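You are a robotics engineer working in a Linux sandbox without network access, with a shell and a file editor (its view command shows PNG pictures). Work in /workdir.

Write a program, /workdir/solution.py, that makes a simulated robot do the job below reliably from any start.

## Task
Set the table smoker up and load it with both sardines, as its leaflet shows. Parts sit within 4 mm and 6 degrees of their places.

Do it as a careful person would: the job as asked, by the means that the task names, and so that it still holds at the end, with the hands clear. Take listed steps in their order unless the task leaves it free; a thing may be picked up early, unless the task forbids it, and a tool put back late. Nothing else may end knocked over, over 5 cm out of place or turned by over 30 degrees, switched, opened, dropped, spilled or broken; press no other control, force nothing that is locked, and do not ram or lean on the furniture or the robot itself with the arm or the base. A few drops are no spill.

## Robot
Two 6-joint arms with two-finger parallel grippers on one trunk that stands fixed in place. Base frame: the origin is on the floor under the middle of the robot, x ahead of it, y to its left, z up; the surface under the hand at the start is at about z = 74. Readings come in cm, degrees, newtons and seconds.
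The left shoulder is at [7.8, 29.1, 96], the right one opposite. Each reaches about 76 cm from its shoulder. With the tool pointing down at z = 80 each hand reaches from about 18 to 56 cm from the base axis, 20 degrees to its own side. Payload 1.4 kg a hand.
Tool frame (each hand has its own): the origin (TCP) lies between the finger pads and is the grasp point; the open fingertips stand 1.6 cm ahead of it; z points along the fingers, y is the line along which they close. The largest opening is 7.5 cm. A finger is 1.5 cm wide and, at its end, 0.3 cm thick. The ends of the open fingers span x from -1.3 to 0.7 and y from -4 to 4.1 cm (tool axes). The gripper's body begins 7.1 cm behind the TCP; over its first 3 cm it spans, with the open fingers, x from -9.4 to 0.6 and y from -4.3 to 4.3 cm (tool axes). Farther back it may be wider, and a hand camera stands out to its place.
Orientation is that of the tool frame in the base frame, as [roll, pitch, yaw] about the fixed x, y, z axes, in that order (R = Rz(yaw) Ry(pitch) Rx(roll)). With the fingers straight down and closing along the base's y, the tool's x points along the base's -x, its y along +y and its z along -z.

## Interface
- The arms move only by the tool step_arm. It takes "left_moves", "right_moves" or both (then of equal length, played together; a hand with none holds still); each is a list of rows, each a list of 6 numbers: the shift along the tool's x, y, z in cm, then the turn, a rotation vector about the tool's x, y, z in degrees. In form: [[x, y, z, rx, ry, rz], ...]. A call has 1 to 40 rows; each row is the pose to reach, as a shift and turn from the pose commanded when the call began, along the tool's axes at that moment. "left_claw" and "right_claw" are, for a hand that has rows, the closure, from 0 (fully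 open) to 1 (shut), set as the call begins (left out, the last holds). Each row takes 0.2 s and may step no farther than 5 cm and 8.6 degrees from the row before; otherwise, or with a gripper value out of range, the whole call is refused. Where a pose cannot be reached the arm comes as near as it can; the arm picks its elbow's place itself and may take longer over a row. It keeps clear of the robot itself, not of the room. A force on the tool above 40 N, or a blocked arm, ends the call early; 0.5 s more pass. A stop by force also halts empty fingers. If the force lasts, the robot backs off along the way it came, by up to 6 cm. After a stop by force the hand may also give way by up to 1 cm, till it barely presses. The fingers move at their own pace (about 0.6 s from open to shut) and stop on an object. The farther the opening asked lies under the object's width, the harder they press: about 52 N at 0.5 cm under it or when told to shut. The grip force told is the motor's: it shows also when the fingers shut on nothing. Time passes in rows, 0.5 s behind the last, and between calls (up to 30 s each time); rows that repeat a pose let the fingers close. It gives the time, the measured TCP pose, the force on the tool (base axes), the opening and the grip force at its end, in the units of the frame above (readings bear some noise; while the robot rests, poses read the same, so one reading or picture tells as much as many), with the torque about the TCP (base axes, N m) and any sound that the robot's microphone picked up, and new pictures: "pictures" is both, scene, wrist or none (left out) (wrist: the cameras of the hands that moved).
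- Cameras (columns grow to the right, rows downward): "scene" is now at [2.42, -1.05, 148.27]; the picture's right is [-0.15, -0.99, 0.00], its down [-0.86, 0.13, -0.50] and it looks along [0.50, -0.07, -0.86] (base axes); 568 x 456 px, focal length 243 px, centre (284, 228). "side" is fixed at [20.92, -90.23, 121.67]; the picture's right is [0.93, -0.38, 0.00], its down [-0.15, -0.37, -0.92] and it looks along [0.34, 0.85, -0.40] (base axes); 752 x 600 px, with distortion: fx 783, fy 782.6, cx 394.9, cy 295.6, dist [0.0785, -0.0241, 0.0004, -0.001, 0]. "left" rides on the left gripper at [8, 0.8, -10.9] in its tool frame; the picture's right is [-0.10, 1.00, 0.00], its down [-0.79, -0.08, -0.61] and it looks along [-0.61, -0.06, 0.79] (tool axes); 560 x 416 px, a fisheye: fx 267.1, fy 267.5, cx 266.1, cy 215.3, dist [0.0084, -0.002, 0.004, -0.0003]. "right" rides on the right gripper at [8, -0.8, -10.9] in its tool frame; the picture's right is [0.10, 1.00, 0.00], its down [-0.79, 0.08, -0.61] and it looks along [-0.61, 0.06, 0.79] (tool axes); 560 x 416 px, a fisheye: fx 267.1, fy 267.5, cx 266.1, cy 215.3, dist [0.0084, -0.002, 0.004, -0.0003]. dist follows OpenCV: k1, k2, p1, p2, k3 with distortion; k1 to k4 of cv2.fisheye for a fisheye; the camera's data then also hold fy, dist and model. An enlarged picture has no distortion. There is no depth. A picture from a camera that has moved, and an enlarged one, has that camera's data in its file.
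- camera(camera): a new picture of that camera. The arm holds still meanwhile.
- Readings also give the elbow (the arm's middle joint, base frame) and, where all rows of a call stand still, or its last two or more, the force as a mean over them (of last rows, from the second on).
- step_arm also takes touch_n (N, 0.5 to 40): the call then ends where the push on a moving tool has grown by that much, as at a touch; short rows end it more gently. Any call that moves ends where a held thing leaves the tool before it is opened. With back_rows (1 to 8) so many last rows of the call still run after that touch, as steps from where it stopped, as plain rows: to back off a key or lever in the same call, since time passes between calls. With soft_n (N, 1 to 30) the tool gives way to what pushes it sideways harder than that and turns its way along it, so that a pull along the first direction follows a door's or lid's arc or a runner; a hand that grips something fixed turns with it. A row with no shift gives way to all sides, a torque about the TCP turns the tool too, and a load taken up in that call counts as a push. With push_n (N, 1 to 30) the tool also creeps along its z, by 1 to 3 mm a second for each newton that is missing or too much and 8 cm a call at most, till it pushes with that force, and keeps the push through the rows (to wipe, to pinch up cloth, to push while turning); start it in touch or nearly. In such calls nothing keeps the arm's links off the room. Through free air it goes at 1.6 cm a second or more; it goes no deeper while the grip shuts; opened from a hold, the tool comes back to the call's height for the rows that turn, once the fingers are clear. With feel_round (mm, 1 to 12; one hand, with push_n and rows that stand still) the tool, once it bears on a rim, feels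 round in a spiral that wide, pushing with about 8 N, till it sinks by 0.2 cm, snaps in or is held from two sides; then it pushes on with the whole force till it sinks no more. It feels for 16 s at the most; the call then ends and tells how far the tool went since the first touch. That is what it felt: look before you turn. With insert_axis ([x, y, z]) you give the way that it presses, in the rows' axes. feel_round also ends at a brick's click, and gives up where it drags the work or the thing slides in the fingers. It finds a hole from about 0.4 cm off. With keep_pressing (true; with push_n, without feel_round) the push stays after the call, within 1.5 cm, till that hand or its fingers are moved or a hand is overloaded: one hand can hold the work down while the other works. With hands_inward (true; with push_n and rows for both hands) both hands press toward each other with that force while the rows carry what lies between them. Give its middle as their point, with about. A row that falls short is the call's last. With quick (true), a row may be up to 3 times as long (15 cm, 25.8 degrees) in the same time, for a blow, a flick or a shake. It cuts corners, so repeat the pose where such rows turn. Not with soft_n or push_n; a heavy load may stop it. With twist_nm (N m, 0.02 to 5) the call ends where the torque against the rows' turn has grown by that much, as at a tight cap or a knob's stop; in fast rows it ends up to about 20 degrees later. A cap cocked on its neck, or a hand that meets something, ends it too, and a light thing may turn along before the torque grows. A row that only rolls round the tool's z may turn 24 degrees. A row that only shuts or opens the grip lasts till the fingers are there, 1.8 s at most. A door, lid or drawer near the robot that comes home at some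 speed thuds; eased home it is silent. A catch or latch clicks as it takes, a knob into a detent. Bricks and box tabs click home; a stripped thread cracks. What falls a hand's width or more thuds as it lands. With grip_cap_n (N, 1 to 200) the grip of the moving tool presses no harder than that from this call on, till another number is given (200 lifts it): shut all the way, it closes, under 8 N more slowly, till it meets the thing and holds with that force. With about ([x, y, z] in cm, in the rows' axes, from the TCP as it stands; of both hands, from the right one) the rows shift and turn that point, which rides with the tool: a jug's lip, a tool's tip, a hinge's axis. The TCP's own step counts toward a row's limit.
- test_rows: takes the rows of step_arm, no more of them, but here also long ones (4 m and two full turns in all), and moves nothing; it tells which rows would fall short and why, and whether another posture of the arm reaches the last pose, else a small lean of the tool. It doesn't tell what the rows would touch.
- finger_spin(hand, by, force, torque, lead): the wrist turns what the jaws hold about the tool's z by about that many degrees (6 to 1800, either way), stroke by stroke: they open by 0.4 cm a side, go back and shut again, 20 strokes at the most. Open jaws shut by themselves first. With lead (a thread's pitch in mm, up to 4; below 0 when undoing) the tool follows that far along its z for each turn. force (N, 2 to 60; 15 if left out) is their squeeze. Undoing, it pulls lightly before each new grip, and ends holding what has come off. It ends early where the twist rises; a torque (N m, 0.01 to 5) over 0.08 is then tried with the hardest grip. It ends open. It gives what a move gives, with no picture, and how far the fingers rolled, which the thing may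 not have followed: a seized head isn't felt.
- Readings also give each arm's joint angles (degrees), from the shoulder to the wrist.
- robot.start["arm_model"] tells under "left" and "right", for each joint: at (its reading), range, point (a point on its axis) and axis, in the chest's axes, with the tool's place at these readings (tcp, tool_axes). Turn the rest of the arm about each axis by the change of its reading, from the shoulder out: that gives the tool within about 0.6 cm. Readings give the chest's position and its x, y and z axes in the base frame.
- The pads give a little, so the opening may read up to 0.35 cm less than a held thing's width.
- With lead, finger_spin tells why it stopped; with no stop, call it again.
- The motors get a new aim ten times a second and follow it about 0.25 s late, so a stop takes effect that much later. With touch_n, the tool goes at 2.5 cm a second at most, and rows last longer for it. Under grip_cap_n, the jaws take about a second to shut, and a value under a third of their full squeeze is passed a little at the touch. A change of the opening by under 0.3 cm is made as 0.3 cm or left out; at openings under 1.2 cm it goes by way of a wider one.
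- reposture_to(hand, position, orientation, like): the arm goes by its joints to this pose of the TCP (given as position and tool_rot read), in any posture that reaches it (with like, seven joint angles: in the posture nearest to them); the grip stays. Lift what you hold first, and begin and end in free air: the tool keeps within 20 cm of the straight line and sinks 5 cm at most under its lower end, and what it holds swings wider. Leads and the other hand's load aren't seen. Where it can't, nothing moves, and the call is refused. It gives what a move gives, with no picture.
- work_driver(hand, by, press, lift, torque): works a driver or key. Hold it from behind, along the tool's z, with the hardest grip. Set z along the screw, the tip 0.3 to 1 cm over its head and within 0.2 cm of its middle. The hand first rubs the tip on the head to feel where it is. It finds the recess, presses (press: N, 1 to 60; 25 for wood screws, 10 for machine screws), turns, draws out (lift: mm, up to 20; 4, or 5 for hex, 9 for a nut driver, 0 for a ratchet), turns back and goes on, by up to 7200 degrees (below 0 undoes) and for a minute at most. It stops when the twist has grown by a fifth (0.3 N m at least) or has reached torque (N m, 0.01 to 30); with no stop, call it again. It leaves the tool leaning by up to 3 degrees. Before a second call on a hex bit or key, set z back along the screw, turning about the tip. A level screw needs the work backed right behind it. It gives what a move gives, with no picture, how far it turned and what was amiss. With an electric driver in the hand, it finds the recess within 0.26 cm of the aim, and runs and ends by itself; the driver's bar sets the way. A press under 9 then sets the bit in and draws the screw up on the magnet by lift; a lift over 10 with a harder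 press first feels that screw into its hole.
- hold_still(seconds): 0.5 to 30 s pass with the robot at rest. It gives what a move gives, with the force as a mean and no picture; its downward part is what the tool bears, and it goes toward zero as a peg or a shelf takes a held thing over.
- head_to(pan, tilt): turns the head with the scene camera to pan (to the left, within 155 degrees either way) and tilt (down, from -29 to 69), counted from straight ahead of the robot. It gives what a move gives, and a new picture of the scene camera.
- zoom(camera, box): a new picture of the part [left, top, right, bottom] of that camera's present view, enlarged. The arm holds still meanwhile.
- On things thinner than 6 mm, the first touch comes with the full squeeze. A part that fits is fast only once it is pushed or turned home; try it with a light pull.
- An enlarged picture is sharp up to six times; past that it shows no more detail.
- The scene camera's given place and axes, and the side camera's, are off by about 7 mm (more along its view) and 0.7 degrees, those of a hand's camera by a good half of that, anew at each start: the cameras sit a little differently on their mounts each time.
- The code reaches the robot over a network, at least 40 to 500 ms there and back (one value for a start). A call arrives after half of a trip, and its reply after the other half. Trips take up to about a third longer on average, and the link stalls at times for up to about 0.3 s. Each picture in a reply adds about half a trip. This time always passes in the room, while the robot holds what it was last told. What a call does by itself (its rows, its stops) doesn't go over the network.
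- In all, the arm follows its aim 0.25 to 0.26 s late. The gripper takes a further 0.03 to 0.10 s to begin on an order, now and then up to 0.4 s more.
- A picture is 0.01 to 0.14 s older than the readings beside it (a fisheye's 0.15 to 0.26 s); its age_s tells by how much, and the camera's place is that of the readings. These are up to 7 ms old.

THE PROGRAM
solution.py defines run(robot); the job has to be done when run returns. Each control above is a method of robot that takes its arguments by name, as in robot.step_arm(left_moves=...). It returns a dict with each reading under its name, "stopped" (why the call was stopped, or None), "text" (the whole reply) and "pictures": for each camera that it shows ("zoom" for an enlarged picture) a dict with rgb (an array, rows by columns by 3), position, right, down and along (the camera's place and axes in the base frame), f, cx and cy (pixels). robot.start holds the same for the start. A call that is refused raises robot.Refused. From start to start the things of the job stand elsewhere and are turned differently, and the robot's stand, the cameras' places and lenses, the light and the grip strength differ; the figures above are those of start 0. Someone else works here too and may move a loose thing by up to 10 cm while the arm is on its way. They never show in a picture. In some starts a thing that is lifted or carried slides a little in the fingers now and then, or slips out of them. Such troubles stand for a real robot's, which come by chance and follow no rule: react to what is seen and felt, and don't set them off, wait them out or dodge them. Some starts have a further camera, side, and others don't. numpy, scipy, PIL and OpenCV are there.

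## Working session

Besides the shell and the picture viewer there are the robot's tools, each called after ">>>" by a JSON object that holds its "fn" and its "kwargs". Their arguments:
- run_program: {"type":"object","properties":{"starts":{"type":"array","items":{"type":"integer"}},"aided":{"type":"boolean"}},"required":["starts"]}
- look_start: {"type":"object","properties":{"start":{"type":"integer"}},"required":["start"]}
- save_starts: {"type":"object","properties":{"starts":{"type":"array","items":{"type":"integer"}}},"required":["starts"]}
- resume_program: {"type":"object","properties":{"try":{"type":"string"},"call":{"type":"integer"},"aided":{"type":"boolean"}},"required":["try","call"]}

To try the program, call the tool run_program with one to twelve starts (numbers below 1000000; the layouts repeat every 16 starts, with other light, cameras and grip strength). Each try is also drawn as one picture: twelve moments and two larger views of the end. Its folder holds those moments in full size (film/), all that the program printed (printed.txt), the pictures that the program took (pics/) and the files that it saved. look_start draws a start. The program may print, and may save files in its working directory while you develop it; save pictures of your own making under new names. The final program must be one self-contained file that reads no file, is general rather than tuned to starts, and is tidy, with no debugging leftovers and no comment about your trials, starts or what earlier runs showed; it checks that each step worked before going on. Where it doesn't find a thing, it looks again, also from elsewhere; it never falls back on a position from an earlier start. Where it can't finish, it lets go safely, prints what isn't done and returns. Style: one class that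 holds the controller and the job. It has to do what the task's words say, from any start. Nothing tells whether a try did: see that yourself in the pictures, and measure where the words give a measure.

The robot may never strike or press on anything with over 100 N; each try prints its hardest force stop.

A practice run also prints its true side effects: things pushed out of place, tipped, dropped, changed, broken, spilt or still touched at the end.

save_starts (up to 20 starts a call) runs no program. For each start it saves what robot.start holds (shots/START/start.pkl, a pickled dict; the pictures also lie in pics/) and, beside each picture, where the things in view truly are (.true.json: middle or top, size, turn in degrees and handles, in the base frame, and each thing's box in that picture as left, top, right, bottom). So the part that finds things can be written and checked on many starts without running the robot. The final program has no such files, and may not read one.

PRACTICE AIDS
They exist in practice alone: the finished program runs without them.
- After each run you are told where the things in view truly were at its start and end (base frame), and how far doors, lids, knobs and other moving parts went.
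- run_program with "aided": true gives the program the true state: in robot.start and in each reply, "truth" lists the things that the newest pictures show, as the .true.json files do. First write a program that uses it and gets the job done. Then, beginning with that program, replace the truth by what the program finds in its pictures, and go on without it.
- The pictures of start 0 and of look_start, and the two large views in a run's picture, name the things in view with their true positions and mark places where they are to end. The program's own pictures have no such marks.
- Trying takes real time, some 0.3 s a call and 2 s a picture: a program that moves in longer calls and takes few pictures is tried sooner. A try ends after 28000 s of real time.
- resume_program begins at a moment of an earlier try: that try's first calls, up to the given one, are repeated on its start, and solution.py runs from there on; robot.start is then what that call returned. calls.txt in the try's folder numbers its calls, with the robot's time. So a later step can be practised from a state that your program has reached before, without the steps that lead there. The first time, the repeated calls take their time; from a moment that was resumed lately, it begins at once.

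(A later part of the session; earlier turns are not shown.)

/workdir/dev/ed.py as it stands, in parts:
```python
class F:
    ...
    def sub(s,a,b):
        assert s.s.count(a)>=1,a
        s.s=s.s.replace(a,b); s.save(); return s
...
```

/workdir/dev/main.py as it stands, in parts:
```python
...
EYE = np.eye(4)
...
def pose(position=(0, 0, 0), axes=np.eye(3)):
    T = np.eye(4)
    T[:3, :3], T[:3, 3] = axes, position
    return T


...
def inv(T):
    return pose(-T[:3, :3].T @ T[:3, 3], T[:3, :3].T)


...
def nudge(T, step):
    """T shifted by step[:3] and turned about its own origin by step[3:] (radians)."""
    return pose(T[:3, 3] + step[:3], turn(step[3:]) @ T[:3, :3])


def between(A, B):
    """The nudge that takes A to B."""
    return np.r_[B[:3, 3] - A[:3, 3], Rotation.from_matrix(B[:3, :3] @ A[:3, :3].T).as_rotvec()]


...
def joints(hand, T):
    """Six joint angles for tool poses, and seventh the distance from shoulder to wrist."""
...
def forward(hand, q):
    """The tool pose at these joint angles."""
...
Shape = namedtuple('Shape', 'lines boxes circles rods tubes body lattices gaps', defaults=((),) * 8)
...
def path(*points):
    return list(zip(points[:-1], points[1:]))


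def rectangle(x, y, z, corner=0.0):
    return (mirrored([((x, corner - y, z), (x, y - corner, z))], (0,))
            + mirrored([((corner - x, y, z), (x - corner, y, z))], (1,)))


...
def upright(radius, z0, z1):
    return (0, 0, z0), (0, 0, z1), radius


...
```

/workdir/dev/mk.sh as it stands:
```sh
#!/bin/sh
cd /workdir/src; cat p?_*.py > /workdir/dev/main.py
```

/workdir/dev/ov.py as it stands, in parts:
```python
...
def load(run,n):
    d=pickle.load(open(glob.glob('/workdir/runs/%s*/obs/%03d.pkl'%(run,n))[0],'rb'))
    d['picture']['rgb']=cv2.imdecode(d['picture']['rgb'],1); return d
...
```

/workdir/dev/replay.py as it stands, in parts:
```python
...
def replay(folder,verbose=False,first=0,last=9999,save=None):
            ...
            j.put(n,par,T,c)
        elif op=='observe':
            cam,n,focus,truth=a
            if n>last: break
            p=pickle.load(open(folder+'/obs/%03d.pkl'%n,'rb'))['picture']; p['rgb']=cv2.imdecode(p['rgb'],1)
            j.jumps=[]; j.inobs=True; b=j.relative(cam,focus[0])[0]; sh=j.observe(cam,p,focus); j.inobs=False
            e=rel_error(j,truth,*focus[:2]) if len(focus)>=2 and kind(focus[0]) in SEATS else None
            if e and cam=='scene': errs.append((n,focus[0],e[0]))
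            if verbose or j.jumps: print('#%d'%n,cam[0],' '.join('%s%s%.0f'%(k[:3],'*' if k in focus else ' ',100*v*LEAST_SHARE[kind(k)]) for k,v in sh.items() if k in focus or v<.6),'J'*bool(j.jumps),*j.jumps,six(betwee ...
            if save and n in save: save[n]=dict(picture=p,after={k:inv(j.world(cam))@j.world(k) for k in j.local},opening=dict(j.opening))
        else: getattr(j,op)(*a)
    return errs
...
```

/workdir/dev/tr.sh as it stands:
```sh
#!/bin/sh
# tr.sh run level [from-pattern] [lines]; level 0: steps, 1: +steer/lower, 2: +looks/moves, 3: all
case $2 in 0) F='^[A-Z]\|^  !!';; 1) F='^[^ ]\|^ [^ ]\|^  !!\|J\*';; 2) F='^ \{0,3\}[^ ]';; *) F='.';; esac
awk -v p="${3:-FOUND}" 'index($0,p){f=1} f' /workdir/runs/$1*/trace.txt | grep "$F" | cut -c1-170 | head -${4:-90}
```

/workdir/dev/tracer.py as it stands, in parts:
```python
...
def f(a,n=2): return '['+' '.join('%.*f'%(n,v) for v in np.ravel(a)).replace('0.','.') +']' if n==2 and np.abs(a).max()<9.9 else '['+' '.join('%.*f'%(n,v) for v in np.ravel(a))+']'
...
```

```bash
cd /workdir/dev; export OMP_NUM_THREADS=1; sh tr.sh 012_start2 2 "PICK lid" 60
```

```text
PICK lid left lean 30 [0.0 0.0 2.7] side 110 t=756
  move l 22 dq [-22.8 -7.9 38.6 -42.7 -27.1 40.9] qerr [0.0 0.9 -0.0 0.2 -0.0 0.1] err [-.24 .03 -.31] F [1 0 2]
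  grip left 5.4 -> 5.38 0.1
   #178 l lid*97 [-.42 .32 .95][-0.5 0.2 -0.6] 
  move l 8 dq [-2.1 7.8 5.1 -14.8 -0.0 -3.1] qerr [-0.0 -0.2 0.1 0.1 -0.0 0.1] err [-.07 .01 .02] F [0 2 2]
   #179 l lid*93 [.02 -.01 -.09][0.2 0.1 0.2] 
   #180 l lid*91 [.01 -.01 -.01][0.0 0.1 -0.1] 
 steer left 1 [-.00 .01] side 0.01 z[.03 .03]
 lower left 0.1 4 [-.04 .01] side 0.08 z[-.03 .04] F [1 1 3]
   #181 l lid*89 [.01 .01 -.05][-0.1 -0.1 -0.0] 
  grip left 0.0 -> 2.66 55.2
  move l 9 dq [0.0 -8.3 -2.9 11.3 -0.0 0.0] qerr [-0.0 -1.5 -0.3 0.2 -0.1 -0.2] err [.52 -.13 .69] F [-1 0 -5]
   #182 l lid*92 [.03 .04 -.05][0.4 0.6 0.2] 
SEAT lid far [43.4 -5.4 87.2] strain 0.0
  move l 39 dq [-31.1 44.9 -94.4 41.3 6.2 -22.1] qerr [0.0 -0.7 0.2 -0.3 -0.7 -0.3] err [-.08 -.19 .57] F [-9 7 -5]
   #183 l lid*92 [.00 .00 .00][0.1 0.0 -0.0] 
   #184 s pan*92 sta*86 lid*83 [.74 .21 -.26][-1.5 0.8 -0.5] err[-.09 .02 .07]0.0
  move l 6 dq [0.2 -1.2 6.7 -5.0 2.1 1.2] qerr [0.1 0.6 -0.2 0.0 -0.0 -0.1] err [.06 .06 -.42] F [7 -5 0]
   #185 l lid*92 [-.00 -.00 -.00][-0.0 0.0 -0.0] 
   #186 s pan*94 sta*83 lid*71 [.15 .22 .01][0.3 -0.0 0.0] err[-.10 -.07 -.04]0.1
   #187 l lid*92 [-.00 -.00 -.00][-0.0 0.0 -0.0] 
   #188 s pan*96 sta*82 lidJ*88 handJ* [-.04 .60 -.25][0.2 1.0 -0.7] err[-.13 -.66 -.17]-0.3
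   #189 l lid*92 [.01 .09 -.00][1.1 -0.1 0.0] 
   #190 s pan*96 sta*84 lid*87 [-.03 .31 -.23][-0.1 0.1 -0.0] err[-.08 -1.04 -.11]0.2
   #191 l lid*91 [-.00 .00 -.00][0.0 0.0 0.0] 
   #192 s pan*96 sta*87 lid*87 [-.04 .26 -.17][-0.0 0.0 -0.1] err[-.05 -1.30 -.23]-0.1
 steer lid 3 [.38 -.01] side 0.40 z[-.20 .34]
 lower lid 0.0 6 [-.04 .08] side 0.10 z[.06 .56] F [-2 2 5]
   #193 l lid*89 [-.01 .01 -.01][0.0 -0.1 -0.0] 
   #194 s pan*94 sta*82 lid*89 [.03 -.13 -.06][-0.0 -0.0 0.0] err[-.03 -1.29 -.16]-0.1
   #195 l lid*89 [-.00 .00 -.00][0.0 -0.0 -0.0] 
   #196 s pan*97 sta*85 lid*87 [-.04 .24 -.09][-0.0 -0.1 0.3] err[-.03 -1.58 -.14]0.0
   #197 l lid*92 [-.00 .00 -.00][-0.0 -0.0 -0.0] 
   #198 s pan*96 sta*85 lid*86 [-.02 .19 -.09][-0.1 -0.1 0.1] err[-.02 -1.74 -.12]0.2
   #199 l lid*89 [-.00 .00 .00][-0.1 0.0 -0.0] 
   #200 s pan*97 sta*86 lid*86 [-.20 .23 -.09][-0.0 -0.3 0.2] err[-.02 -2.18 -.21]-0.8
 steer lid 9 [.33 -.25] side 0.45 z[-.32 .31]
 lower lid 0.0 5 [-.09 .03] side 0.11 z[.39 .75] F [-8 6 -0]
   #201 l lid*91 [-.00 .00 .00][-0.1 0.0 -0.0] 
   #202 s pan*95 sta*83 lid*85 [.11 .07 -.09][0.0 -0.1 0.1] err[-.03 -2.20 -.19]0.0
   #203 l lid*89 [-.00 .00 -.00][-0.0 0.0 -0.0] 
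   #204 s pan*95 sta*86 lidJ*83 handJ* [.01 .52 -.26][-0.2 -0.8 0.5] err[-.02 -2.71 -.19]0.1
   #205 l lid*89 [.01 .08 .05][-0.8 0.0 0.0] 
   #206 s pan*95 sta*86 lidJ*82 handJ* [-.05 .50 -.33][-0.3 -1.0 0.5] err[.03 -3.24 -.18]0.2
   #207 l lid*88 [-.00 .10 .04][-0.8 0.2 -0.1] 
   #208 s pan*97 sta*86 lid*81 [.01 .37 -.22][0.0 -0.3 0.2] err[.02 -3.76 -.37]-0.1
 steer lid 5 [.43 -.10] side 0.47 z[-.20 .47]
 lower lid 0.0 7 [-.13 .07] side 0.17 z[.27 .95] F [-4 2 2]
   #209 l lid*77 [.00 -.01 .01][0.2 -0.1 0.1] 
   #210 s pan*94 sta*87 lid*83 [-.03 .03 -.12][-0.1 -0.2 0.1] err[.07 -3.79 -.31]0.1
   #211 l lid*78 [.00 -.01 -.00][0.3 -0.1 0.0] 
   #212 s pan*96 sta*85 lid*80 [-.05 .34 -.08][0.1 -0.2 0.2] err[.09 -4.11 -.20]0.2
   #213 l lid*77 [.00 -.00 .00][0.1 -0.0 -0.0] 
   #214 s pan*96 sta*85 lidJ*80 handJ* [-.07 .44 -.27][-0.2 -0.7 0.4] err[.05 -4.64 -.27]0.1
   #215 l lid*85 [.02 .05 .09][-0.7 0.0 0.1] 
   #216 s pan*97 sta*85 lid*79 [-.00 .23 -.16][-0.1 -0.2 0.1] err[.07 -4.87 -.39]-0.3
 steer lid 6 [.34 -.13] side 0.41 z[-.44 .26]
 lower lid 0.0 5 [-.10 .09] side 0.15 z[.35 1.16] F [-3 1 1]
   #217 l lid*86 [.00 -.01 .00][0.1 -0.0 -0.0] 
   #218 s pan*96 sta*87 lid*80 [-.00 .06 -.12][-0.1 -0.2 0.2] err[.10 -5.05 -.39]-0.0
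```

```bash
cd /workdir/dev; export OMP_NUM_THREADS=1; python3 ov.py 012_start2 a.png c2 k1.3 186r 188 196 208
```

```text
(no output)
```

View /workdir/v/a.png

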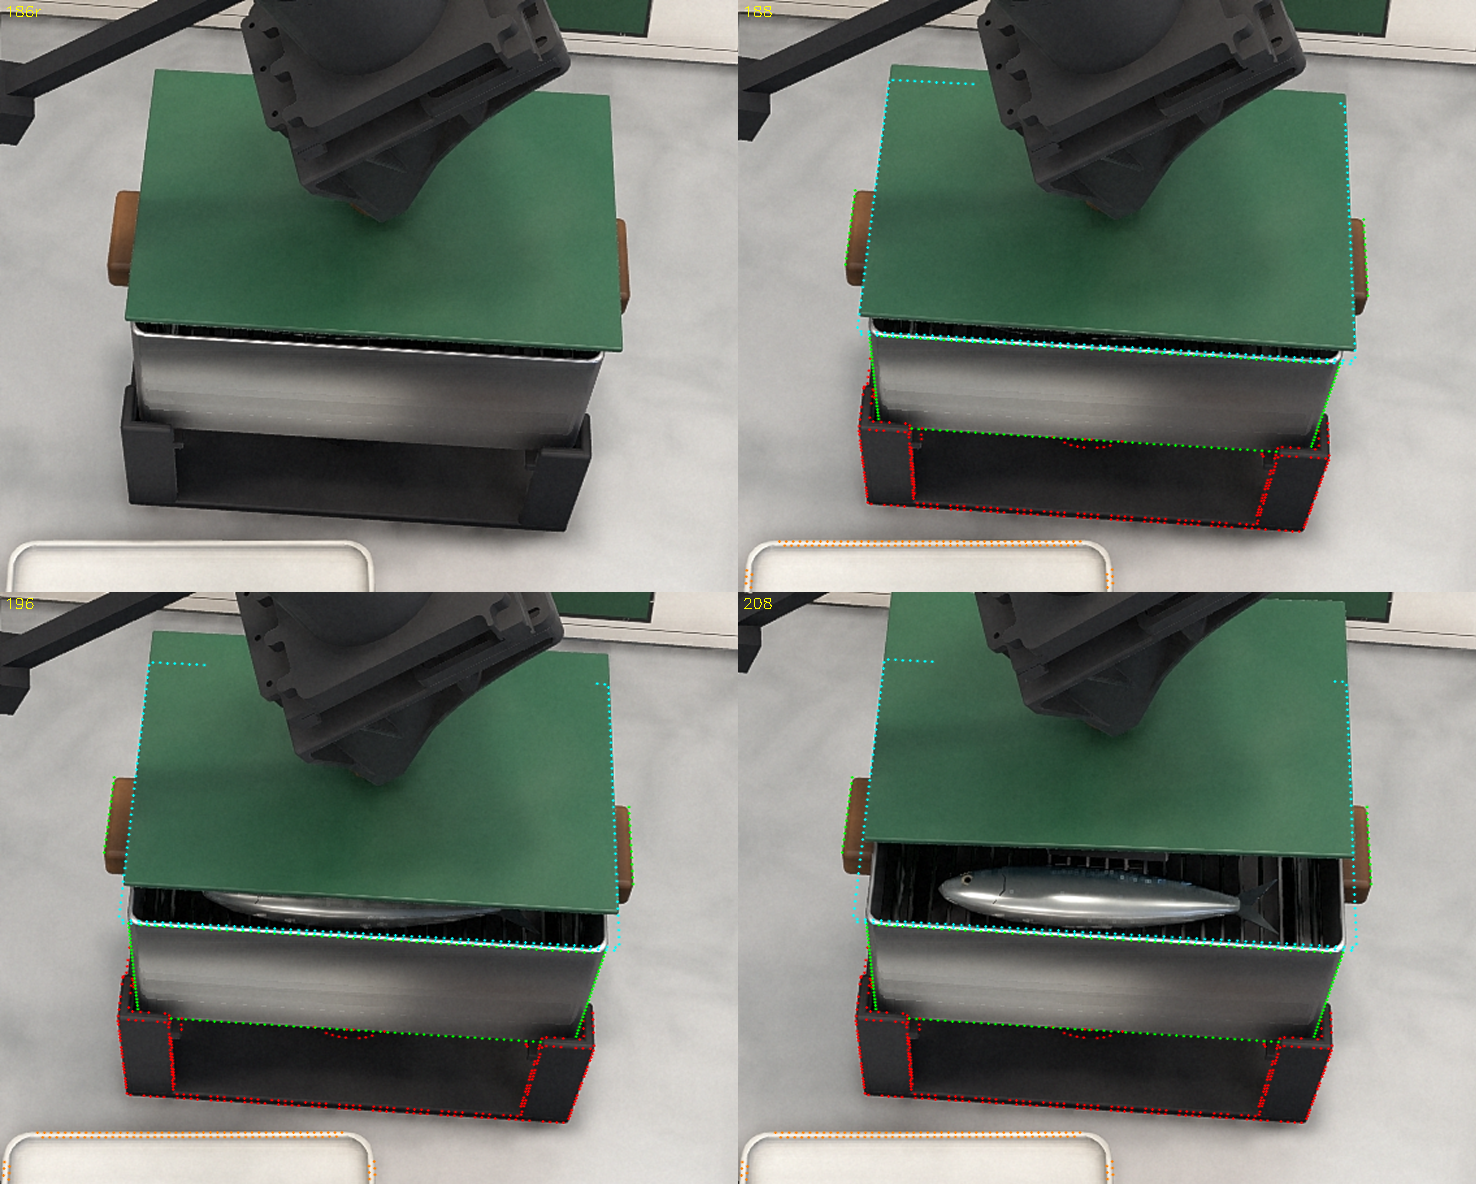

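```bash
cd /workdir/dev; export OMP_NUM_THREADS=1; cat ed.py; python3 - <<'E'
from ed import F
F(2).sub("""Shape(lines=rectangle(9.4, 6, 1.05) + rectangle(9.4, 6, .8) + rectangle(8.7, 5.3, 0),
                 boxes=[((-9.4, -6, .8), (9.4, 6, 1.05)), ((-8.7, -5.3, 0), (8.7, 5.3, .8))],
                 circles=[(1.4, 2.1), (1.4, 3.6)], rods=[upright(1.4, 2.1, 3.6)], tubes=[(0, 1.4, 2.1, 3.6)]),""",
"""Shape(lines=rectangle(8.7, 5.3, 0), gaps=rectangle(8.7, 5.3, 1.05, 1),
                 boxes=[((-9.27, -5.87, .8), (9.27, 5.87, 1.05)), ((-8.7, -5.3, 0), (8.7, 5.3, .8))],
                 rods=[upright(1.4, 2.1, 3.6)] + [(*rod, .14) for rod in rectangle(9.28, 5.88, .925)],
                 circles=[(1.4, 2.1), (1.4, 3.6)], tubes=[(0, 1.4, 2.1, 3.6)]),""")
E
sh mk.sh; python3 replay.py 012_start2 -v 178 220; sh tr.sh 012_start2 2 "PICK sardine 2" 42
```

```text
class F:
    def __init__(s,n): import glob; s.p=glob.glob('/workdir/src/p%d_*.py'%n)[0] if isinstance(n,int) else n; s.s=open(s.p).read()
    def sub(s,a,b):
        assert s.s.count(a)>=1,a
        s.s=s.s.replace(a,b); s.save(); return s
    def cut(s,a,b,new):
        i=s.s.index(a); j=s.s.index(b,i) if b else len(s.s); s.s=s.s[:i]+new+s.s[j:]; s.save(); return s
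    def save(s): open(s.p,'w').write(s.s)
#178 l lid*99  [-.41 .42 .81][0.5 0.7 -0.1] 
#179 l lid*94  [.03 -.09 -.02][0.3 -0.5 -0.3] 
#180 l tra 37 lid*93  [.02 .01 .01][-0.4 -0.0 -0.2] 
#181 l lid*91  [.02 -.05 -.15][-0.6 0.1 0.0] 
#182 l lid*91  [.03 .04 -.01][0.5 0.6 0.3] 
#183 l lid*94  [-.00 .00 .00][0.0 0.1 0.0] err[-.69 .24 -.03 -.03]
#184 s pan*92 sta*86 lid*95  [.72 .20 -.27][-1.1 0.8 -0.6] err[-.08 .01 .07 .02]
#185 l lid*94  [-.00 -.00 -.00][-0.0 0.1 -0.0] err[-.22 .05 .12 .01]
#186 s pan*94 sta*83 lid*94  [.13 .21 .02][0.3 -0.0 -0.0] err[-.08 -.11 -.02 .05]
#187 l lid*94  [-.00 -.00 .00][-0.0 0.0 0.0] err[-.06 -.06 .00 -.33]
#188 s pan*95 sta*82 lid*97  [-.00 .04 -.04][0.1 -0.0 -0.0] err[-.06 -.11 .01 -.29]
#189 l lid*92  [-.00 .00 .00][0.0 0.0 0.0] err[-.01 -.11 .06 .09]
#190 s pan*94 sta*85 lid*89  [-.02 -.02 -.01][0.0 -0.0 -0.0] err[-.03 -.11 .08 .13]
#191 l lid*93  [-.00 .00 -.00][-0.0 0.0 0.0] err[.02 -.07 -.02 -.22]
#192 s pan*93 sta*87 lid*89  [-.03 -.03 -.03][-0.0 -0.0 -0.0] err[-.01 -.06 .01 -.18]
#193 l lid*92 pan*57  [-.01 .01 -.02][-0.0 -0.0 0.0] err[-.02 -.01 -.13 -.26]
#194 s pan*94 sta*82 lid*94  [.01 -.03 -.02][0.1 -0.0 -0.1] err[-.01 -.00 -.10 -.19]
#195 l lid*88 pan*53  [-.00 .00 -.00][0.0 -0.0 0.0] err[.01 .02 -.03 .02]
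#196 s pan*94 sta*85 lid*91  [-.02 -.01 .01][-0.2 0.0 -0.0] err[-.01 .04 -.03 .04]
#197 l lid*91 pan*57  [-.00 .00 -.00][-0.0 -0.0 0.0] err[-.01 .04 .06 .24]
#198 s pan*91 sta*85 lid*94  [-.01 .03 .02][-0.1 0.0 -0.1] err[-.02 .03 .03 .29]
#199 l lid*92 pan*57  [-.00 .00 .00][-0.1 -0.0 -0.0] err[.14 -.05 -.05 -.73]
#200 s pan*93 sta*86 lid*96  [-.18 -.08 -.02][-0.1 0.0 -0.1] err[-.04 -.01 .01 -.63]
#201 l lid*91 pan*59  [-.00 .00 .00][-0.0 0.0 -0.0] err[-.18 -.01 -.04 .18]
#202 s pan*92 sta*83 lid*92  [.12 .03 .01][-0.1 -0.0 0.0] err[-.05 -.01 -.06 .15]
#203 l lid*91 pan*60  [-.00 -.00 .00][0.0 0.0 0.0] err[-.12 .06 .12 .13]
#204 s pan*91 sta*86 lid*87  [.04 .07 .02][0.1 0.1 -0.1] err[-.08 .02 -.04 .17]
#205 l lid*90 pan*63  [-.00 -.00 .00][0.0 0.0 -0.0] err[-.07 .02 -.01 .20]
#206 s pan*91 sta*86 lid*95  [.01 .02 -.01][0.1 0.0 -0.0] err[-.06 -.00 -.01 .19]
#207 l lid*89 pan*61  [-.00 -.00 -.00][-0.0 -0.0 -0.0] err[-.07 .04 -.12 .04]
#208 s pan*91 sta*86 lid*96  [.00 -.01 .00][-0.1 -0.0 0.0] err[-.06 -.05 -.12 .04]
#209 l lid*86 sar 39 pan*78  [-.00 -.01 -.00][0.2 -0.0 -0.0] err[.02 .03 -.11 .41]
#210 s pan*88 sta*87 lid*98  [-.04 -.02 -.01][0.0 0.0 0.1] err[-.02 .03 -.09 .31]
#211 l lid*78 pan*70  [-.00 -.01 -.01][0.3 -0.0 -0.0] err[-.03 .03 .03 .49]
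#212 s pan*87 sta*85 lid*91  [.01 .01 -.01][0.1 0.0 0.0] err[-.02 .02 .02 .44]
#213 l lid*79 pan*72  [-.00 -.00 .00][0.1 0.0 -0.0] err[-.07 .05 -.01 .20]
#214 s pan*87 sta*85 lid*93  [-.01 -.02 -.01][-0.0 -0.0 0.0] err[-.07 -.03 .01 .16]
#215 l lid*87 pan*72  [-.00 .00 .00][0.0 0.0 -0.0] err[-.04 .01 -.05 .02]
#216 s pan*88 sta*85 lid*92  [-.00 -.00 -.00][0.0 0.0 -0.0] err[-.04 .01 -.04 .03]
#217 l lid*86 sar 31 pan*73  [-.00 -.01 -.00][0.2 -0.0 -0.0] err[-.03 -.04 -.00 .31]
#218 s pan*88 sta*87 lid*91  [-.00 .00 -.01][0.0 0.0 0.1] err[-.03 -.05 .00 .26]
#219 l sar 39 lid*91  [.00 -.36 .25][2.9 0.5 2.0] 
PICK sardine 2 right lean 10 [-1.2 0.0 0.9] side -90 t=651
  move r 30 dq [69.6 37.2 -19.5 -26.3 7.4 -19.8] qerr [0.0 -0.0 0.2 0.0 0.2 0.0] err [-.12 -.03 -.06] F [1 0 2]
  grip right 4.3 -> 4.32 0.0
   #151 r sar2*96 [.54 .08 .42][-0.2 0.9 0.2] 
  move r 8 dq [0.4 4.8 3.5 -7.9 0.5 -0.0] qerr [-0.1 0.2 -0.3 0.2 -0.1 0.1] err [.10 .03 -.01] F [0 -0 2]
   #152 r sar2J*94 [.03 -.01 .47][-2.1 -0.5 -0.3] 
   #153 r sar2*97 [.00 -.03 .12][-0.9 -0.3 -0.3] 
 steer right 2 [.10 .17] side 0.22 z[-.20 -.06]
 lower right 0.1 6 [-.12 -.11] side 0.22 z[.07 .19] F [-0 -1 7]
   #154 r sar2*89 [-.07 -.05 .05][-0.2 -0.1 -0.1] 
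  grip right 0.0 -> 2.59 7.1
  move r 9 dq [-0.0 -3.9 -2.0 5.9 -0.0 0.0] qerr [-0.2 0.3 -0.3 0.5 0.0 -0.1] err [.03 -.16 -.10] F [0 0 -4]
   #155 r sar2*82 [.10 .01 -.01][-0.4 0.2 1.6] 
SEAT sardine 2 far [40.6 -5.2 84.7] strain 0.0
  move r 27 dq [-13.7 -3.3 -19.4 25.4 -1.8 -11.0] qerr [0.1 0.3 -0.1 0.0 -0.2 -0.1] err [.01 .02 -.15] F [-0 1 2]
   #156 r sar2*66 pan*58 [.02 .01 -.00][0.0 0.2 0.1] 
   #157 s pan*79 sta*85 sar2J*64 handJ* [.34 -.38 -.21][-2.4 1.4 -1.6] err[.04 .10 -.06]0.3
  move r 6 dq [0.0 -2.6 9.3 -10.0 -0.5 1.3] qerr [-0.2 -0.1 -0.3 0.3 0.3 0.1] err [.07 -.00 .23] F [5 5 0]
   #158 r sar2*60 lid 24 pan*49 [-.07 .23 -.02][1.9 -1.2 -0.6] 
   #159 s pan*78 sta*86 sar2J*69 handJ* [.04 -.35 -.12][0.1 -0.7 2.7] err[.04 .02 .54]-2.9
   #160 r sar2*67 pan*76 [-.03 -.27 .03][-1.0 1.5 -0.8] 
   #161 s pan*70 sta*85 sar2J*74 handJ* [-.06 -.16 -.27][-11.8 1.8 0.4] err[-.14 .11 .21]-2.1
   #162 r sar2*64 pan*65 [-.22 -.18 .37][-2.1 -0.5 -1.6] 
   #163 s pan*69 sta*85 sar2*65 [.06 -.11 -.14][-0.6 1.1 -1.0] err[.02 .08 -.22]-0.1
   #164 r sar2*54 pan*64 [-.01 -.03 -.00][-0.1 -0.1 -0.1] 
   #165 s pan*74 sta*85 sar2*64 [-.01 -.01 -.01][-0.1 0.1 -0.1] err[.09 .09 -.18]0.1
 steer sardine 2 6 [-.09 -.01] side 0.10 z[-.13 .12]
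 lower sardine 2 0.1 2 [.02 .05] side 0.09 z[-.37 -.04] F [-1 0 1]
   #166 r sar2*59 pan*71 [-.01 -.02 -.01][-0.2 -0.1 -0.1] 
   #167 s pan*74 sta*83 sar2J*72 handJ* [-.14 -.22 -.06][-1.7 -0.8 1.8] err[-.11 .28 -.02]-1.7
   #168 r sar2*51 lid 6 pan*65 [-.01 .23 -.31][1.0 0.2 -0.1] 
   #169 s pan*71 sta*87 sar2*67 [.01 -.02 -.09][-0.8 0.4 0.2] err[-.19 -.03 .38]-1.5
   #170 r sar2*59 lid 21 pan*64 [-.09 -.26 .10][-1.0 -0.2 -1.6] 
   #171 s pan*70 sta*84 sar2*71 [.01 -.03 -.03][-0.1 0.2 -0.1] err[-.03 .06 .18]-0.8
 steer sardine 2 2 [-.03 .04] side 0.13 z[-.51 -.15]
 lower sardine 2 0.1 1 [-.01 .08] side 0.09 z[-.02 .30] F [-2 -2 3]
   #172 r sar2*56 lid 19 pan*65 [-.01 -.03 .02][0.1 -0.1 -0.1] 
   #173 s pan*70 sta*87 sar2*79 [-.01 .00 .00][-0.2 -0.0 0.1] err[-.05 .08 .15]-0.7
  grip right 3.3 -> 3.31 0.0
  move r 12 dq [-0.0 -1.9 -9.5 11.4 -0.0 0.0] qerr [-0.0 -0.2 0.8 -0.4 0.1 -0.1] err [-.14 -.13 -.20] F [-0 -0 -4]
   #174 r sar2*65 [-.05 -.04 .00][0.7 -0.2 0.0] 
  move r 25 dq [-54.4 -37.0 37.1 6.0 -7.5 32.6] qerr [0.1 0.8 -0.0 0.1 -0.3 0.4] err [-.03 -.01 -.28] F [-4 2 -3]Traceback (most recent call last):
  File "/workdir/dev/replay.py", line 41, in <module>
    errs=replay(folder,'-v' in sys.argv,*map(int,a[1:]))
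  File "/workdir/dev/replay.py", line 32, in replay
    j.jumps=[]; j.inobs=True; b=j.relative(cam,focus[0])[0]; sh=j.observe(cam,p,focus); j.inobs=False
                                               ~~~~~^^^
IndexError: list index out of range
```

```bash
cd /workdir/dev; export OMP_NUM_THREADS=1; sed -i 's/b=j.relative(cam,focus\[0\])\[0\]; sh=j.observe(cam,p,focus); j.inobs=False/focus0=focus or ["stand"]; b=j.relative(cam,focus0[0])[0]; sh=j.observe(cam,p,focus); j.inobs=False/; s/six(between(b,j.relative(cam,focus\[0\])\[0\]))/six(between(b,j.relative(cam,focus0[0])[0]))/' replay.py; grep -n "#17[4-7]\|SEATED sardine" ../runs/012_start2/trace.txt; python3 ov.py 012_start2 a.png c3 k1 160 161 172 173 174 177
```

```text
496:SEATED sardine 1 [.02 .07 2.36 .12] true [-0.1 2.8 -0.0 0.0 0.0] err[.10 -.09 .14 .11]
575:   #174 r sar2*65 [-.05 -.04 .00][0.7 -0.2 0.0] 
577:   #175 s   
578:   #176 s   
579:   #177 s pan*85 sta*84 sar2J*77 [.03 -.07 -.03][5.3 -0.7 -0.3] err[.01 -.20 .16]0.1
580:SEATED sardine 2 [0.17 0.14 10.61 1.09] true [0.2 -2.4 -0.0 1.0 0.0] err[.01 -.20 .16 .10]
```

View /workdir/v/a.png

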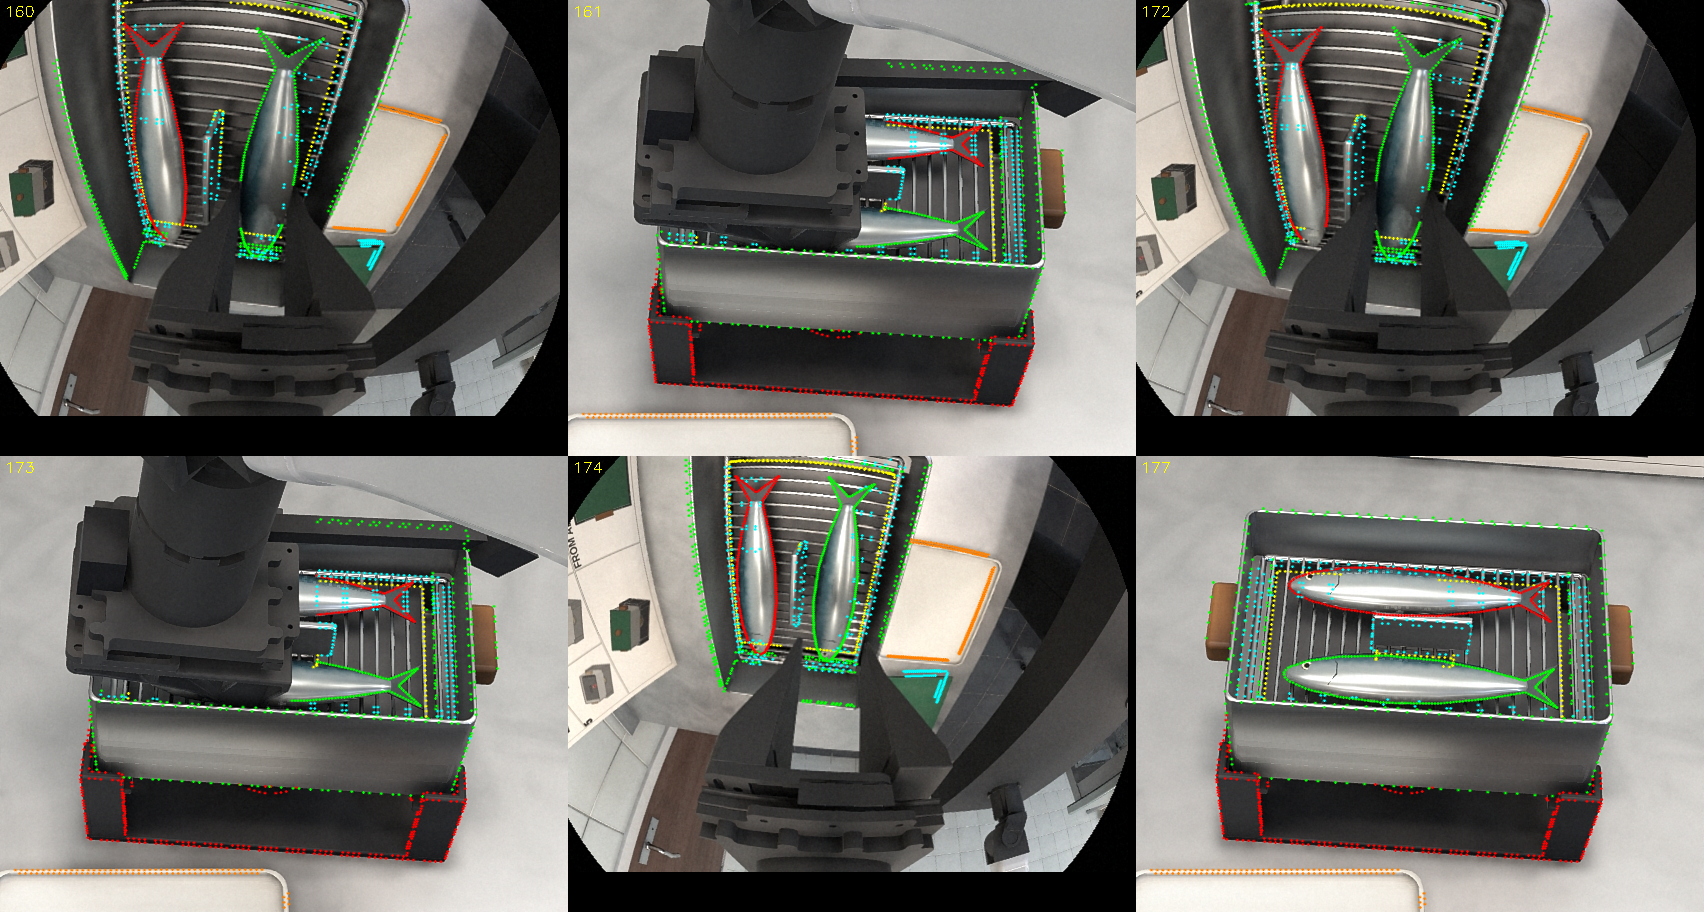

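```bash
cd /workdir/dev; sh tr.sh 012_start11 3 "PICK stand" 32 | tail -16; grep -n "blocked" ../runs/012_start11/calls.txt | head -3 | cut -c1-400; ls ../runs/012_start11; python3 - <<'E'
import pickle
tape,_=pickle.load(open('/workdir/runs/012_start11/tape.pkl','rb'))
n=0
for i,(op,a,x) in enumerate(tape):
    if op=='note' and a[0].get('stopped'):
        r=a[0]; print({k:v for k,v in r.items() if k.startswith(('left_w','left_m','left_p','left_t','stop','clock','right_w','right_m','right_p','right_t'))}); n+=1
        if n>2: break
E
```

```text
  grip right 0.0 -> 5.97 55.4
TROUBLE the right hand was stopped: stopped in row 13 (right hand): the arm was blocked; the comma
TROUBLE the right hand was stopped: stopped in row 5 (right hand): the arm was blocked; the comman
TROUBLE the right hand was stopped: stopped in row 5 (right hand): the arm was blocked; the comman
TROUBLE the right hand was stopped: stopped in row 5 (right hand): the arm was blocked; the comman
TROUBLE the right hand was stopped: stopped in row 5 (right hand): the arm was blocked; the comman
TROUBLE the right hand was stopped: stopped in row 5 (right hand): the arm was blocked; the comman
TROUBLE the right hand was stopped: stopped in row 5 (right hand): the arm was blocked; the comman
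TROUBLE the right hand was stopped: stopped in row 5 (right hand): the arm was blocked; the comman
TROUBLE the right hand was stopped: stopped in row 5 (right hand): the arm was blocked; the comman
TROUBLE the right hand was stopped: stopped in row 5 (right hand): the arm was blocked; the comman
TROUBLE the right hand was stopped: stopped in row 5 (right hand): the arm was blocked; the comman
TROUBLE the right hand was stopped: stopped in row 5 (right hand): the arm was blocked; the comman
TROUBLE the right hand was stopped: stopped in row 5 (right hand): the arm was blocked; the comman
TROUBLE the right hand was stopped: stopped in row 5 (right hand): the arm was blocked; the comman
TROUBLE the right hand was stopped: stopped in row 5 (right hand): the arm was blocked; the comman
calls.txt
film
film.png
moves.pkl
obs
pics
printed.txt
solution.py
tape.pkl
trace.txt
{'stopped': 'stopped in row 13 (right hand): the arm was blocked; the commanded pose is now the measured one', 'clock': 250.0, 'left_position': [28.04, 38.04, 96.95], 'left_tool_rot': [179.9, 0.0, -179.9], 'left_wrist_force': [0.6, 0.3, -0.1], 'left_moment': [0.02, -0.03, 0.01], 'right_position': [61.46, -0.33, 77.03], 'right_tool_rot': [175.3, 47.2, -166.6], 'right_wrist_force': [4.4, 3.2, -4.0], 'right_moment': [-0.27, 0.14, 0.0], 'stops so far': 1, 'stopped in row 13 (right hand)': 'the arm was blocked; the commanded pose is now the measured one'}
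{'stopped': 'stopped in row 5 (right hand): the arm was blocked; the commanded pose is now the measured one', 'clock': 252.3, 'left_position': [28.04, 38.04, 96.95], 'left_tool_rot': [179.9, 0.0, -179.9], 'left_wrist_force': [0.6, 0.8, 0.9], 'left_moment': [0.0, 0.02, 0.04], 'right_position': [61.41, -0.3, 76.94], 'right_tool_rot': [175.3, 47.5, -166.5], 'right_wrist_force': [1.1, 0.0, 0.3], 'right_moment': [0.03, 0.0, 0.01], 'stops so far': 2, 'stopped in row 5 (right hand)': 'the arm was blocked; the commanded pose is now the measured one'}
{'stopped': 'stopped in row 5 (right hand): the arm was blocked; the commanded pose is now the measured one', 'clock': 254.6, 'left_position': [28.04, 38.04, 96.95], 'left_tool_rot': [179.9, 0.0, -179.9], 'left_wrist_force': [0.2, -0.4, -0.2], 'left_moment': [-0.01, -0.02, 0.03], 'right_position': [61.39, -0.28, 76.93], 'right_tool_rot': [175.3, 48.0, -166.5], 'right_wrist_force': [-1.1, -0.1, 0.6], 'right_moment': [0.05, -0.04, 0.05], 'stops so far': 3, 'stopped in row 5 (right hand)': 'the arm was blocked; the commanded pose is now the measured one'}
```

```bash
cd /workdir/dev; sh tr.sh 012_start11 0 | head -12; grep -n "step_arm" ../runs/012_start11/calls.txt | head -3 | cut -c1-300; grep -n -B3 -A3 "^.\{0,8\} *24[5-9]\.\|^.\{0,8\} *25[0-3]\." ../runs/012_start11/calls.txt | cut -c1-200 | head -20; cat an7.py | head -40
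```

```text
FOUND sta[64 -1]92 pan[56 24]86 lid[40 22]97 pla[63 -25]91 bur[47 -12]0 tra[46 2]95 sar[49 2]-85 sar[43 1]-85 rac[41 -29]97 cup[38 -13]0 missing 
PICK burner right lean 45 [0.0 0.0 1.8] side 135 t=4
SEAT burner far [63.5 -0.9 74.6] strain 0.4
SEATED burner [.08 .05 .27 .00] true [-0.1 0.1 0.0 0.0 0.0] err[.07 -.04 -.05 -.00]
PICK plate right lean 30 [0.0 0.0 3.0] side -179 t=115
PUT plate [56.0 -28.0 74.0] 180
ARRANGED [63.3 -0.8] 93 -> [63.1 -0.8] 93
PICK stand right lean 45 [0.0 0.0 0.9] side -162 t=210
TROUBLE the right hand was stopped: stopped in row 13 (right hand): the arm was blocked; the comma
TROUBLE the right hand was stopped: stopped in row 5 (right hand): the arm was blocked; the comman
TROUBLE the right hand was stopped: stopped in row 5 (right hand): the arm was blocked; the comman
TROUBLE the right hand was stopped: stopped in row 5 (right hand): the arm was blocked; the comman
16:16 44.9 s step_arm
17:17 46.5 s step_arm
19:19 51.5 s step_arm
93-93 241.4 s step_arm
94-94 243.1 s step_arm
95-95 243.3 s camera
96:96 246.1 s step_arm
97:97 250.0 s step_arm
98:98 252.3 s step_arm
99-99 254.6 s step_arm
100-100 256.9 s step_arm
101-101 259.2 s step_arm
from tracer import *
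import glob
for fn in sorted(glob.glob('/workdir/runs/01[02]*/moves.pkl')):
    M=pickle.load(open(fn,'rb')); rows=[]
    for m in M:
        d=between(forward(m['hand'],m['q1']),forward(m['hand'],m['aim']))
        if 'stand' in m['load']: rows.append('%.1fcm/%.1fdeg/q%.1f z%+.1f'%(np.linalg.norm(d[:3]),np.degrees(np.linalg.norm(d[3:])),np.abs(m['aim']-m['q1']).max(),forward(m['hand'],m['q1'])[2,3]-forward(m['hand'],m['route'][-1])[2,3]))
    if rows: print(fn[14:25],rows[:12])
    mx=max(M,key=lambda m:np.linalg.norm(between(forward(m['hand'],m['q1']),forward(m['hand'],m['aim']))[:3]))
for lean_,x,y in((45,62,-.5),(35,62,-.5),(30,54,-4),(15,50,-5),(25,54,4)):
    g=[g for g in GRASPS['stand'] if lean(g)==lean_]; h='right' if y<1 else 'left'
    a=np.degrees(np.arctan2(SHOULDER[h][1]-y,6-x))
    g=min(g,key=lambda g:abs((heading(g.pose)-a+180)%360-180)); T=flat(x,y,74)@g.pose; q=joints(h,T)
    H=[(forward(h,q[:6]+s)@inv(g.pose))[2,3] for s in np.vstack([np.zeros(6),np.eye(6)])]
    sag=-11*GIVE*np.degrees(np.array(H[1:])-H[0]); d=between(T,forward(h,q[:6]-sag))
    print(lean_,x,'span %.1f'%q[6],f(sag,1),six(d))
```

```bash
cd /workdir; cat solution.py; cat > solution.py <<'E'
import sys; sys.path.insert(0,'/workdir/dev')
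from tracer import *
def run(robot):
    def T(r): return pose(r['right_position'],Rotation.from_euler('xyz',r['right_tool_rot'],degrees=True).as_matrix())
    cmd=T(robot.start); q0=joints('right',cmd)[:6]; print('q0',f(q0,1))
    def go(q,n=4):
        nonlocal cmd
        G=forward('right',q); d=between(cmd,G); n=max(n,int(np.linalg.norm(d[:3])/3)+1,int(np.degrees(np.linalg.norm(d[3:]))/5)+1)
        rows=[]
        for s in list(np.linspace(0,1,n+1)[1:])+[1,1]:
            e=between(EYE,inv(cmd)@nudge(cmd,d*s)); rows.append([float(v) for v in np.r_[e[:3],np.degrees(e[3:])]])
        r=robot.step_arm(right_moves=rows); cmd=G; e=between(T(r),G)
        print('lead',f(q-joints('right',T(r))[:6],1),'%.1fcm %.1fdeg'%(np.linalg.norm(e[:3]),np.degrees(np.linalg.norm(e[3:]))),'z',r['right_position'][2],'F',r['right_wrist_force'],(r['stopped'] or '')[:50])
        if r['stopped']: cmd=T(r)
        return r['stopped']
    L=np.array([0,-6.2,-3.8,-10,0,0])
    for k in (.5,.7,.8,.9,1,1.1,1.2):
        if go(q0+k*L): break
    go(q0)
    for k in (6,8,9,10,11,12):
        if go(q0+[0,0,0,-k,0,0]): break
    go(q0)
    for k in (6,7,8,9,10):
        if go(q0+[0,-k,-.6*k,-5,0,0]): break
    go(q0)
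E
```

```text
import sys; sys.path.insert(0,'/workdir/dev')
from tracer import run
```

>>> {"fn": "resume_program", "kwargs": {"try": "012_start11", "call": 96}}

```text
start 11: the program ran to its end; ended at 273 s after 13 calls; force stops 0; side effects: smoker stand is still touched; picture: runs/013_start11/film.png
truly, at the start (base frame, cm): smoker stand middle [62.3, -0.5, 77.7], turned -87.0 degrees; spirit burner middle [46.4, -11.7, 75.8], turned -91.0 degrees; smoke pan middle [54.7, 23.9, 77.9], turned -93.0 degrees; wood chip cup middle [37.2, -12.9, 75.0], turned -75.0 degrees; drip plate middle [61.6, -24.4, 75.7], turned -89.0 degrees; wire rack middle [39.7, -28.8, 75.5], turned -82.0 degrees; sardine middle [42.1, 1.9, 75.2], turned -84.0 degrees; sardine middle [47.6, 2.4, 75.2], turned -84.0 degrees; smoker lid middle [38.5, 22.5, 75.9], turned -83.0 degrees; sardine tray middle [44.8, 2.2, 74.4], turned -84.0 degrees; wall clamp middle [42.4, -48.3, 76.5], turned 0.0 degrees; end wall middle [47.2, -49.0, 78.5], turned -90.0 degrees
truly, at the end (base frame, cm): smoker stand middle [62.3, -0.5, 77.7], turned -87.0 degrees; spirit burner middle [62.2, -0.6, 76.4], turned -28.0 degrees; smoke pan middle [54.7, 23.9, 77.9], turned -93.0 degrees; wood chip cup middle [37.2, -12.9, 75.0], turned -75.0 degrees; drip plate middle [55.5, -27.8, 75.7], turned 0.0 degrees; wire rack middle [39.7, -28.8, 75.5], turned -82.0 degrees; sardine middle [42.1, 1.9, 75.2], turned -84.0 degrees; sardine middle [47.6, 2.4, 75.2], turned -84.0 degrees; smoker lid middle [38.5, 22.5, 75.9], turned -83.0 degrees; sardine tray middle [44.8, 2.2, 74.4], turned -84.0 degrees; table smoker leaflet middle [83.7, 1.4, 87.3], turned -88.0 degrees
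q0 [29.2 64.4 65.5 3.3 -7.3 10.9]
lead [0.1 -2.9 -1.8 -5.0 0.1 -0.0] 6.7cm 9.7deg z 77.03 F [-4.7, -2.0, 0.4] 
lead [0.0 -4.0 -2.7 -6.8 0.0 -0.0] 9.4cm 13.5deg z 77.14 F [-7.5, -3.8, -3.7] 
lead [-0.0 -4.7 -3.0 -8.1 -0.1 0.1] 11.0cm 15.9deg z 76.94 F [0.0, 0.1, -0.2] stopped in row 6 (right hand): the arm was blocked
lead [0.0 0.2 0.1 -0.2 -0.2 0.2] 0.2cm 0.3deg z 76.9 F [1.6, -0.4, 0.4] 
lead [0.0 0.2 -0.1 -5.8 -0.3 0.3] 2.3cm 5.7deg z 76.94 F [0.1, -0.1, 2.2] 
lead [-0.0 0.2 0.0 -7.9 -0.2 0.2] 3.2cm 7.7deg z 76.95 F [-1.5, -0.9, 3.3] 
lead [0.0 0.2 -0.0 -8.7 -0.2 0.2] 3.6cm 8.6deg z 76.96 F [-1.4, -0.6, 4.3] 
lead [0.0 0.2 -0.2 -9.5 -0.2 0.2] 4.0cm 9.5deg z 76.97 F [-2.6, -0.1, 3.8] 
lead [0.0 0.2 -0.1 -10.4 -0.2 0.3] 4.3cm 10.4deg z 76.98 F [-0.8, 0.2, 4.6] 
lead [-0.0 0.2 -0.2 -11.2 -0.2 0.3] 4.8cm 11.3deg z 76.98 F [-2.7, -0.4, 5.5] 
lead [-0.1 0.2 -0.2 0.3 -0.2 0.3] 0.2cm 0.5deg z 76.88 F [-0.9, 0.2, 2.2] 
lead [0.0 -5.7 -3.6 -5.2 -0.4 0.3] 11.3cm 14.5deg z 77.0 F [3.3, 1.7, -3.2] stopped in row 6 (right hand): the arm was blocked
lead [-0.0 0.2 -0.1 0.0 -0.3 0.3] 0.2cm 0.5deg z 76.89 F [1.0, 0.8, -0.5]
```

```bash
cd /workdir/dev; cp wrapper.py ../solution.py; export OMP_NUM_THREADS=1; python3 an7.py | cut -c1-420
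```

```text
010_start1/ ['8.0cm/8.9deg/q6.6 z-0.7', '8.1cm/11.1deg/q7.8 z-0.8', '9.1cm/13.0deg/q7.7 z-0.8', '9.6cm/13.5deg/q7.7 z-0.7', '6.4cm/10.9deg/q5.3 z+0.5', '6.1cm/10.8deg/q5.6 z+0.6', '5.9cm/11.0deg/q6.4 z+0.9']
010_start2/ ['8.9cm/11.1deg/q6.4 z-0.6', '9.4cm/11.9deg/q6.6 z-0.6', '7.7cm/11.8deg/q4.4 z-1.1', '10.5cm/15.2deg/q8.1 z-1.0', '12.0cm/16.4deg/q8.3 z-0.9', '11.2cm/16.0deg/q8.4 z-0.7', '11.7cm/17.2deg/q8.6 z-0.5', '11.4cm/17.2deg/q8.4 z-0.1', '11.2cm/16.9deg/q8.1 z+0.0', '7.3cm/12.6deg/q7.0 z+0.2', '7.0cm/12.7deg/q7.2 z+0.4', '6.7cm/12.4deg/q7.4 z+0.7']
010_start8/ ['8.6cm/10.2deg/q6.2 z-0.5', '7.1cm/8.3deg/q6.8 z-0.3', '7.6cm/9.8deg/q7.4 z-0.7', '7.8cm/10.6deg/q7.4 z-0.6', '4.9cm/8.7deg/q4.0 z+0.3', '4.9cm/9.4deg/q5.1 z+0.6', '4.9cm/10.1deg/q6.3 z+0.8']
012_start2/ ['7.8cm/9.4deg/q6.1 z-0.5', '7.2cm/9.6deg/q7.0 z-0.6', '7.6cm/10.0deg/q7.5 z-0.8', '7.9cm/11.1deg/q7.5 z-0.6', '7.6cm/11.6deg/q7.4 z-0.1', '4.5cm/7.8deg/q3.1 z+0.0', '4.6cm/7.9deg/q3.5 z+0.2', '4.6cm/8.3deg/q4.4 z+0.4']
45 62 span 46.7 [-0.0 4.8 2.9 9.1 -0.3 -0.0] [4.82 2.58 9.99][7.9 -14.9 0.2]
35 62 span 50.6 [-0.0 4.8 2.8 6.6 -0.2 -0.0] [4.25 2.29 8.63][6.7 -12.5 0.1]
30 54 span 44.0 [-0.0 4.1 2.4 5.3 -0.2 -0.0] [4.04 2.23 6.30][5.8 -10.4 0.1]
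15 50 span 46.7 [-0.0 3.8 2.0 1.2 -0.1 -0.0] [2.41 1.40 4.35][3.6 -6.1 0.0]
25 54 span 46.2 [-0.0 4.1 2.3 4.0 -0.0 -0.0] [3.60 -1.93 5.78][-4.9 -9.2 0.0]
```

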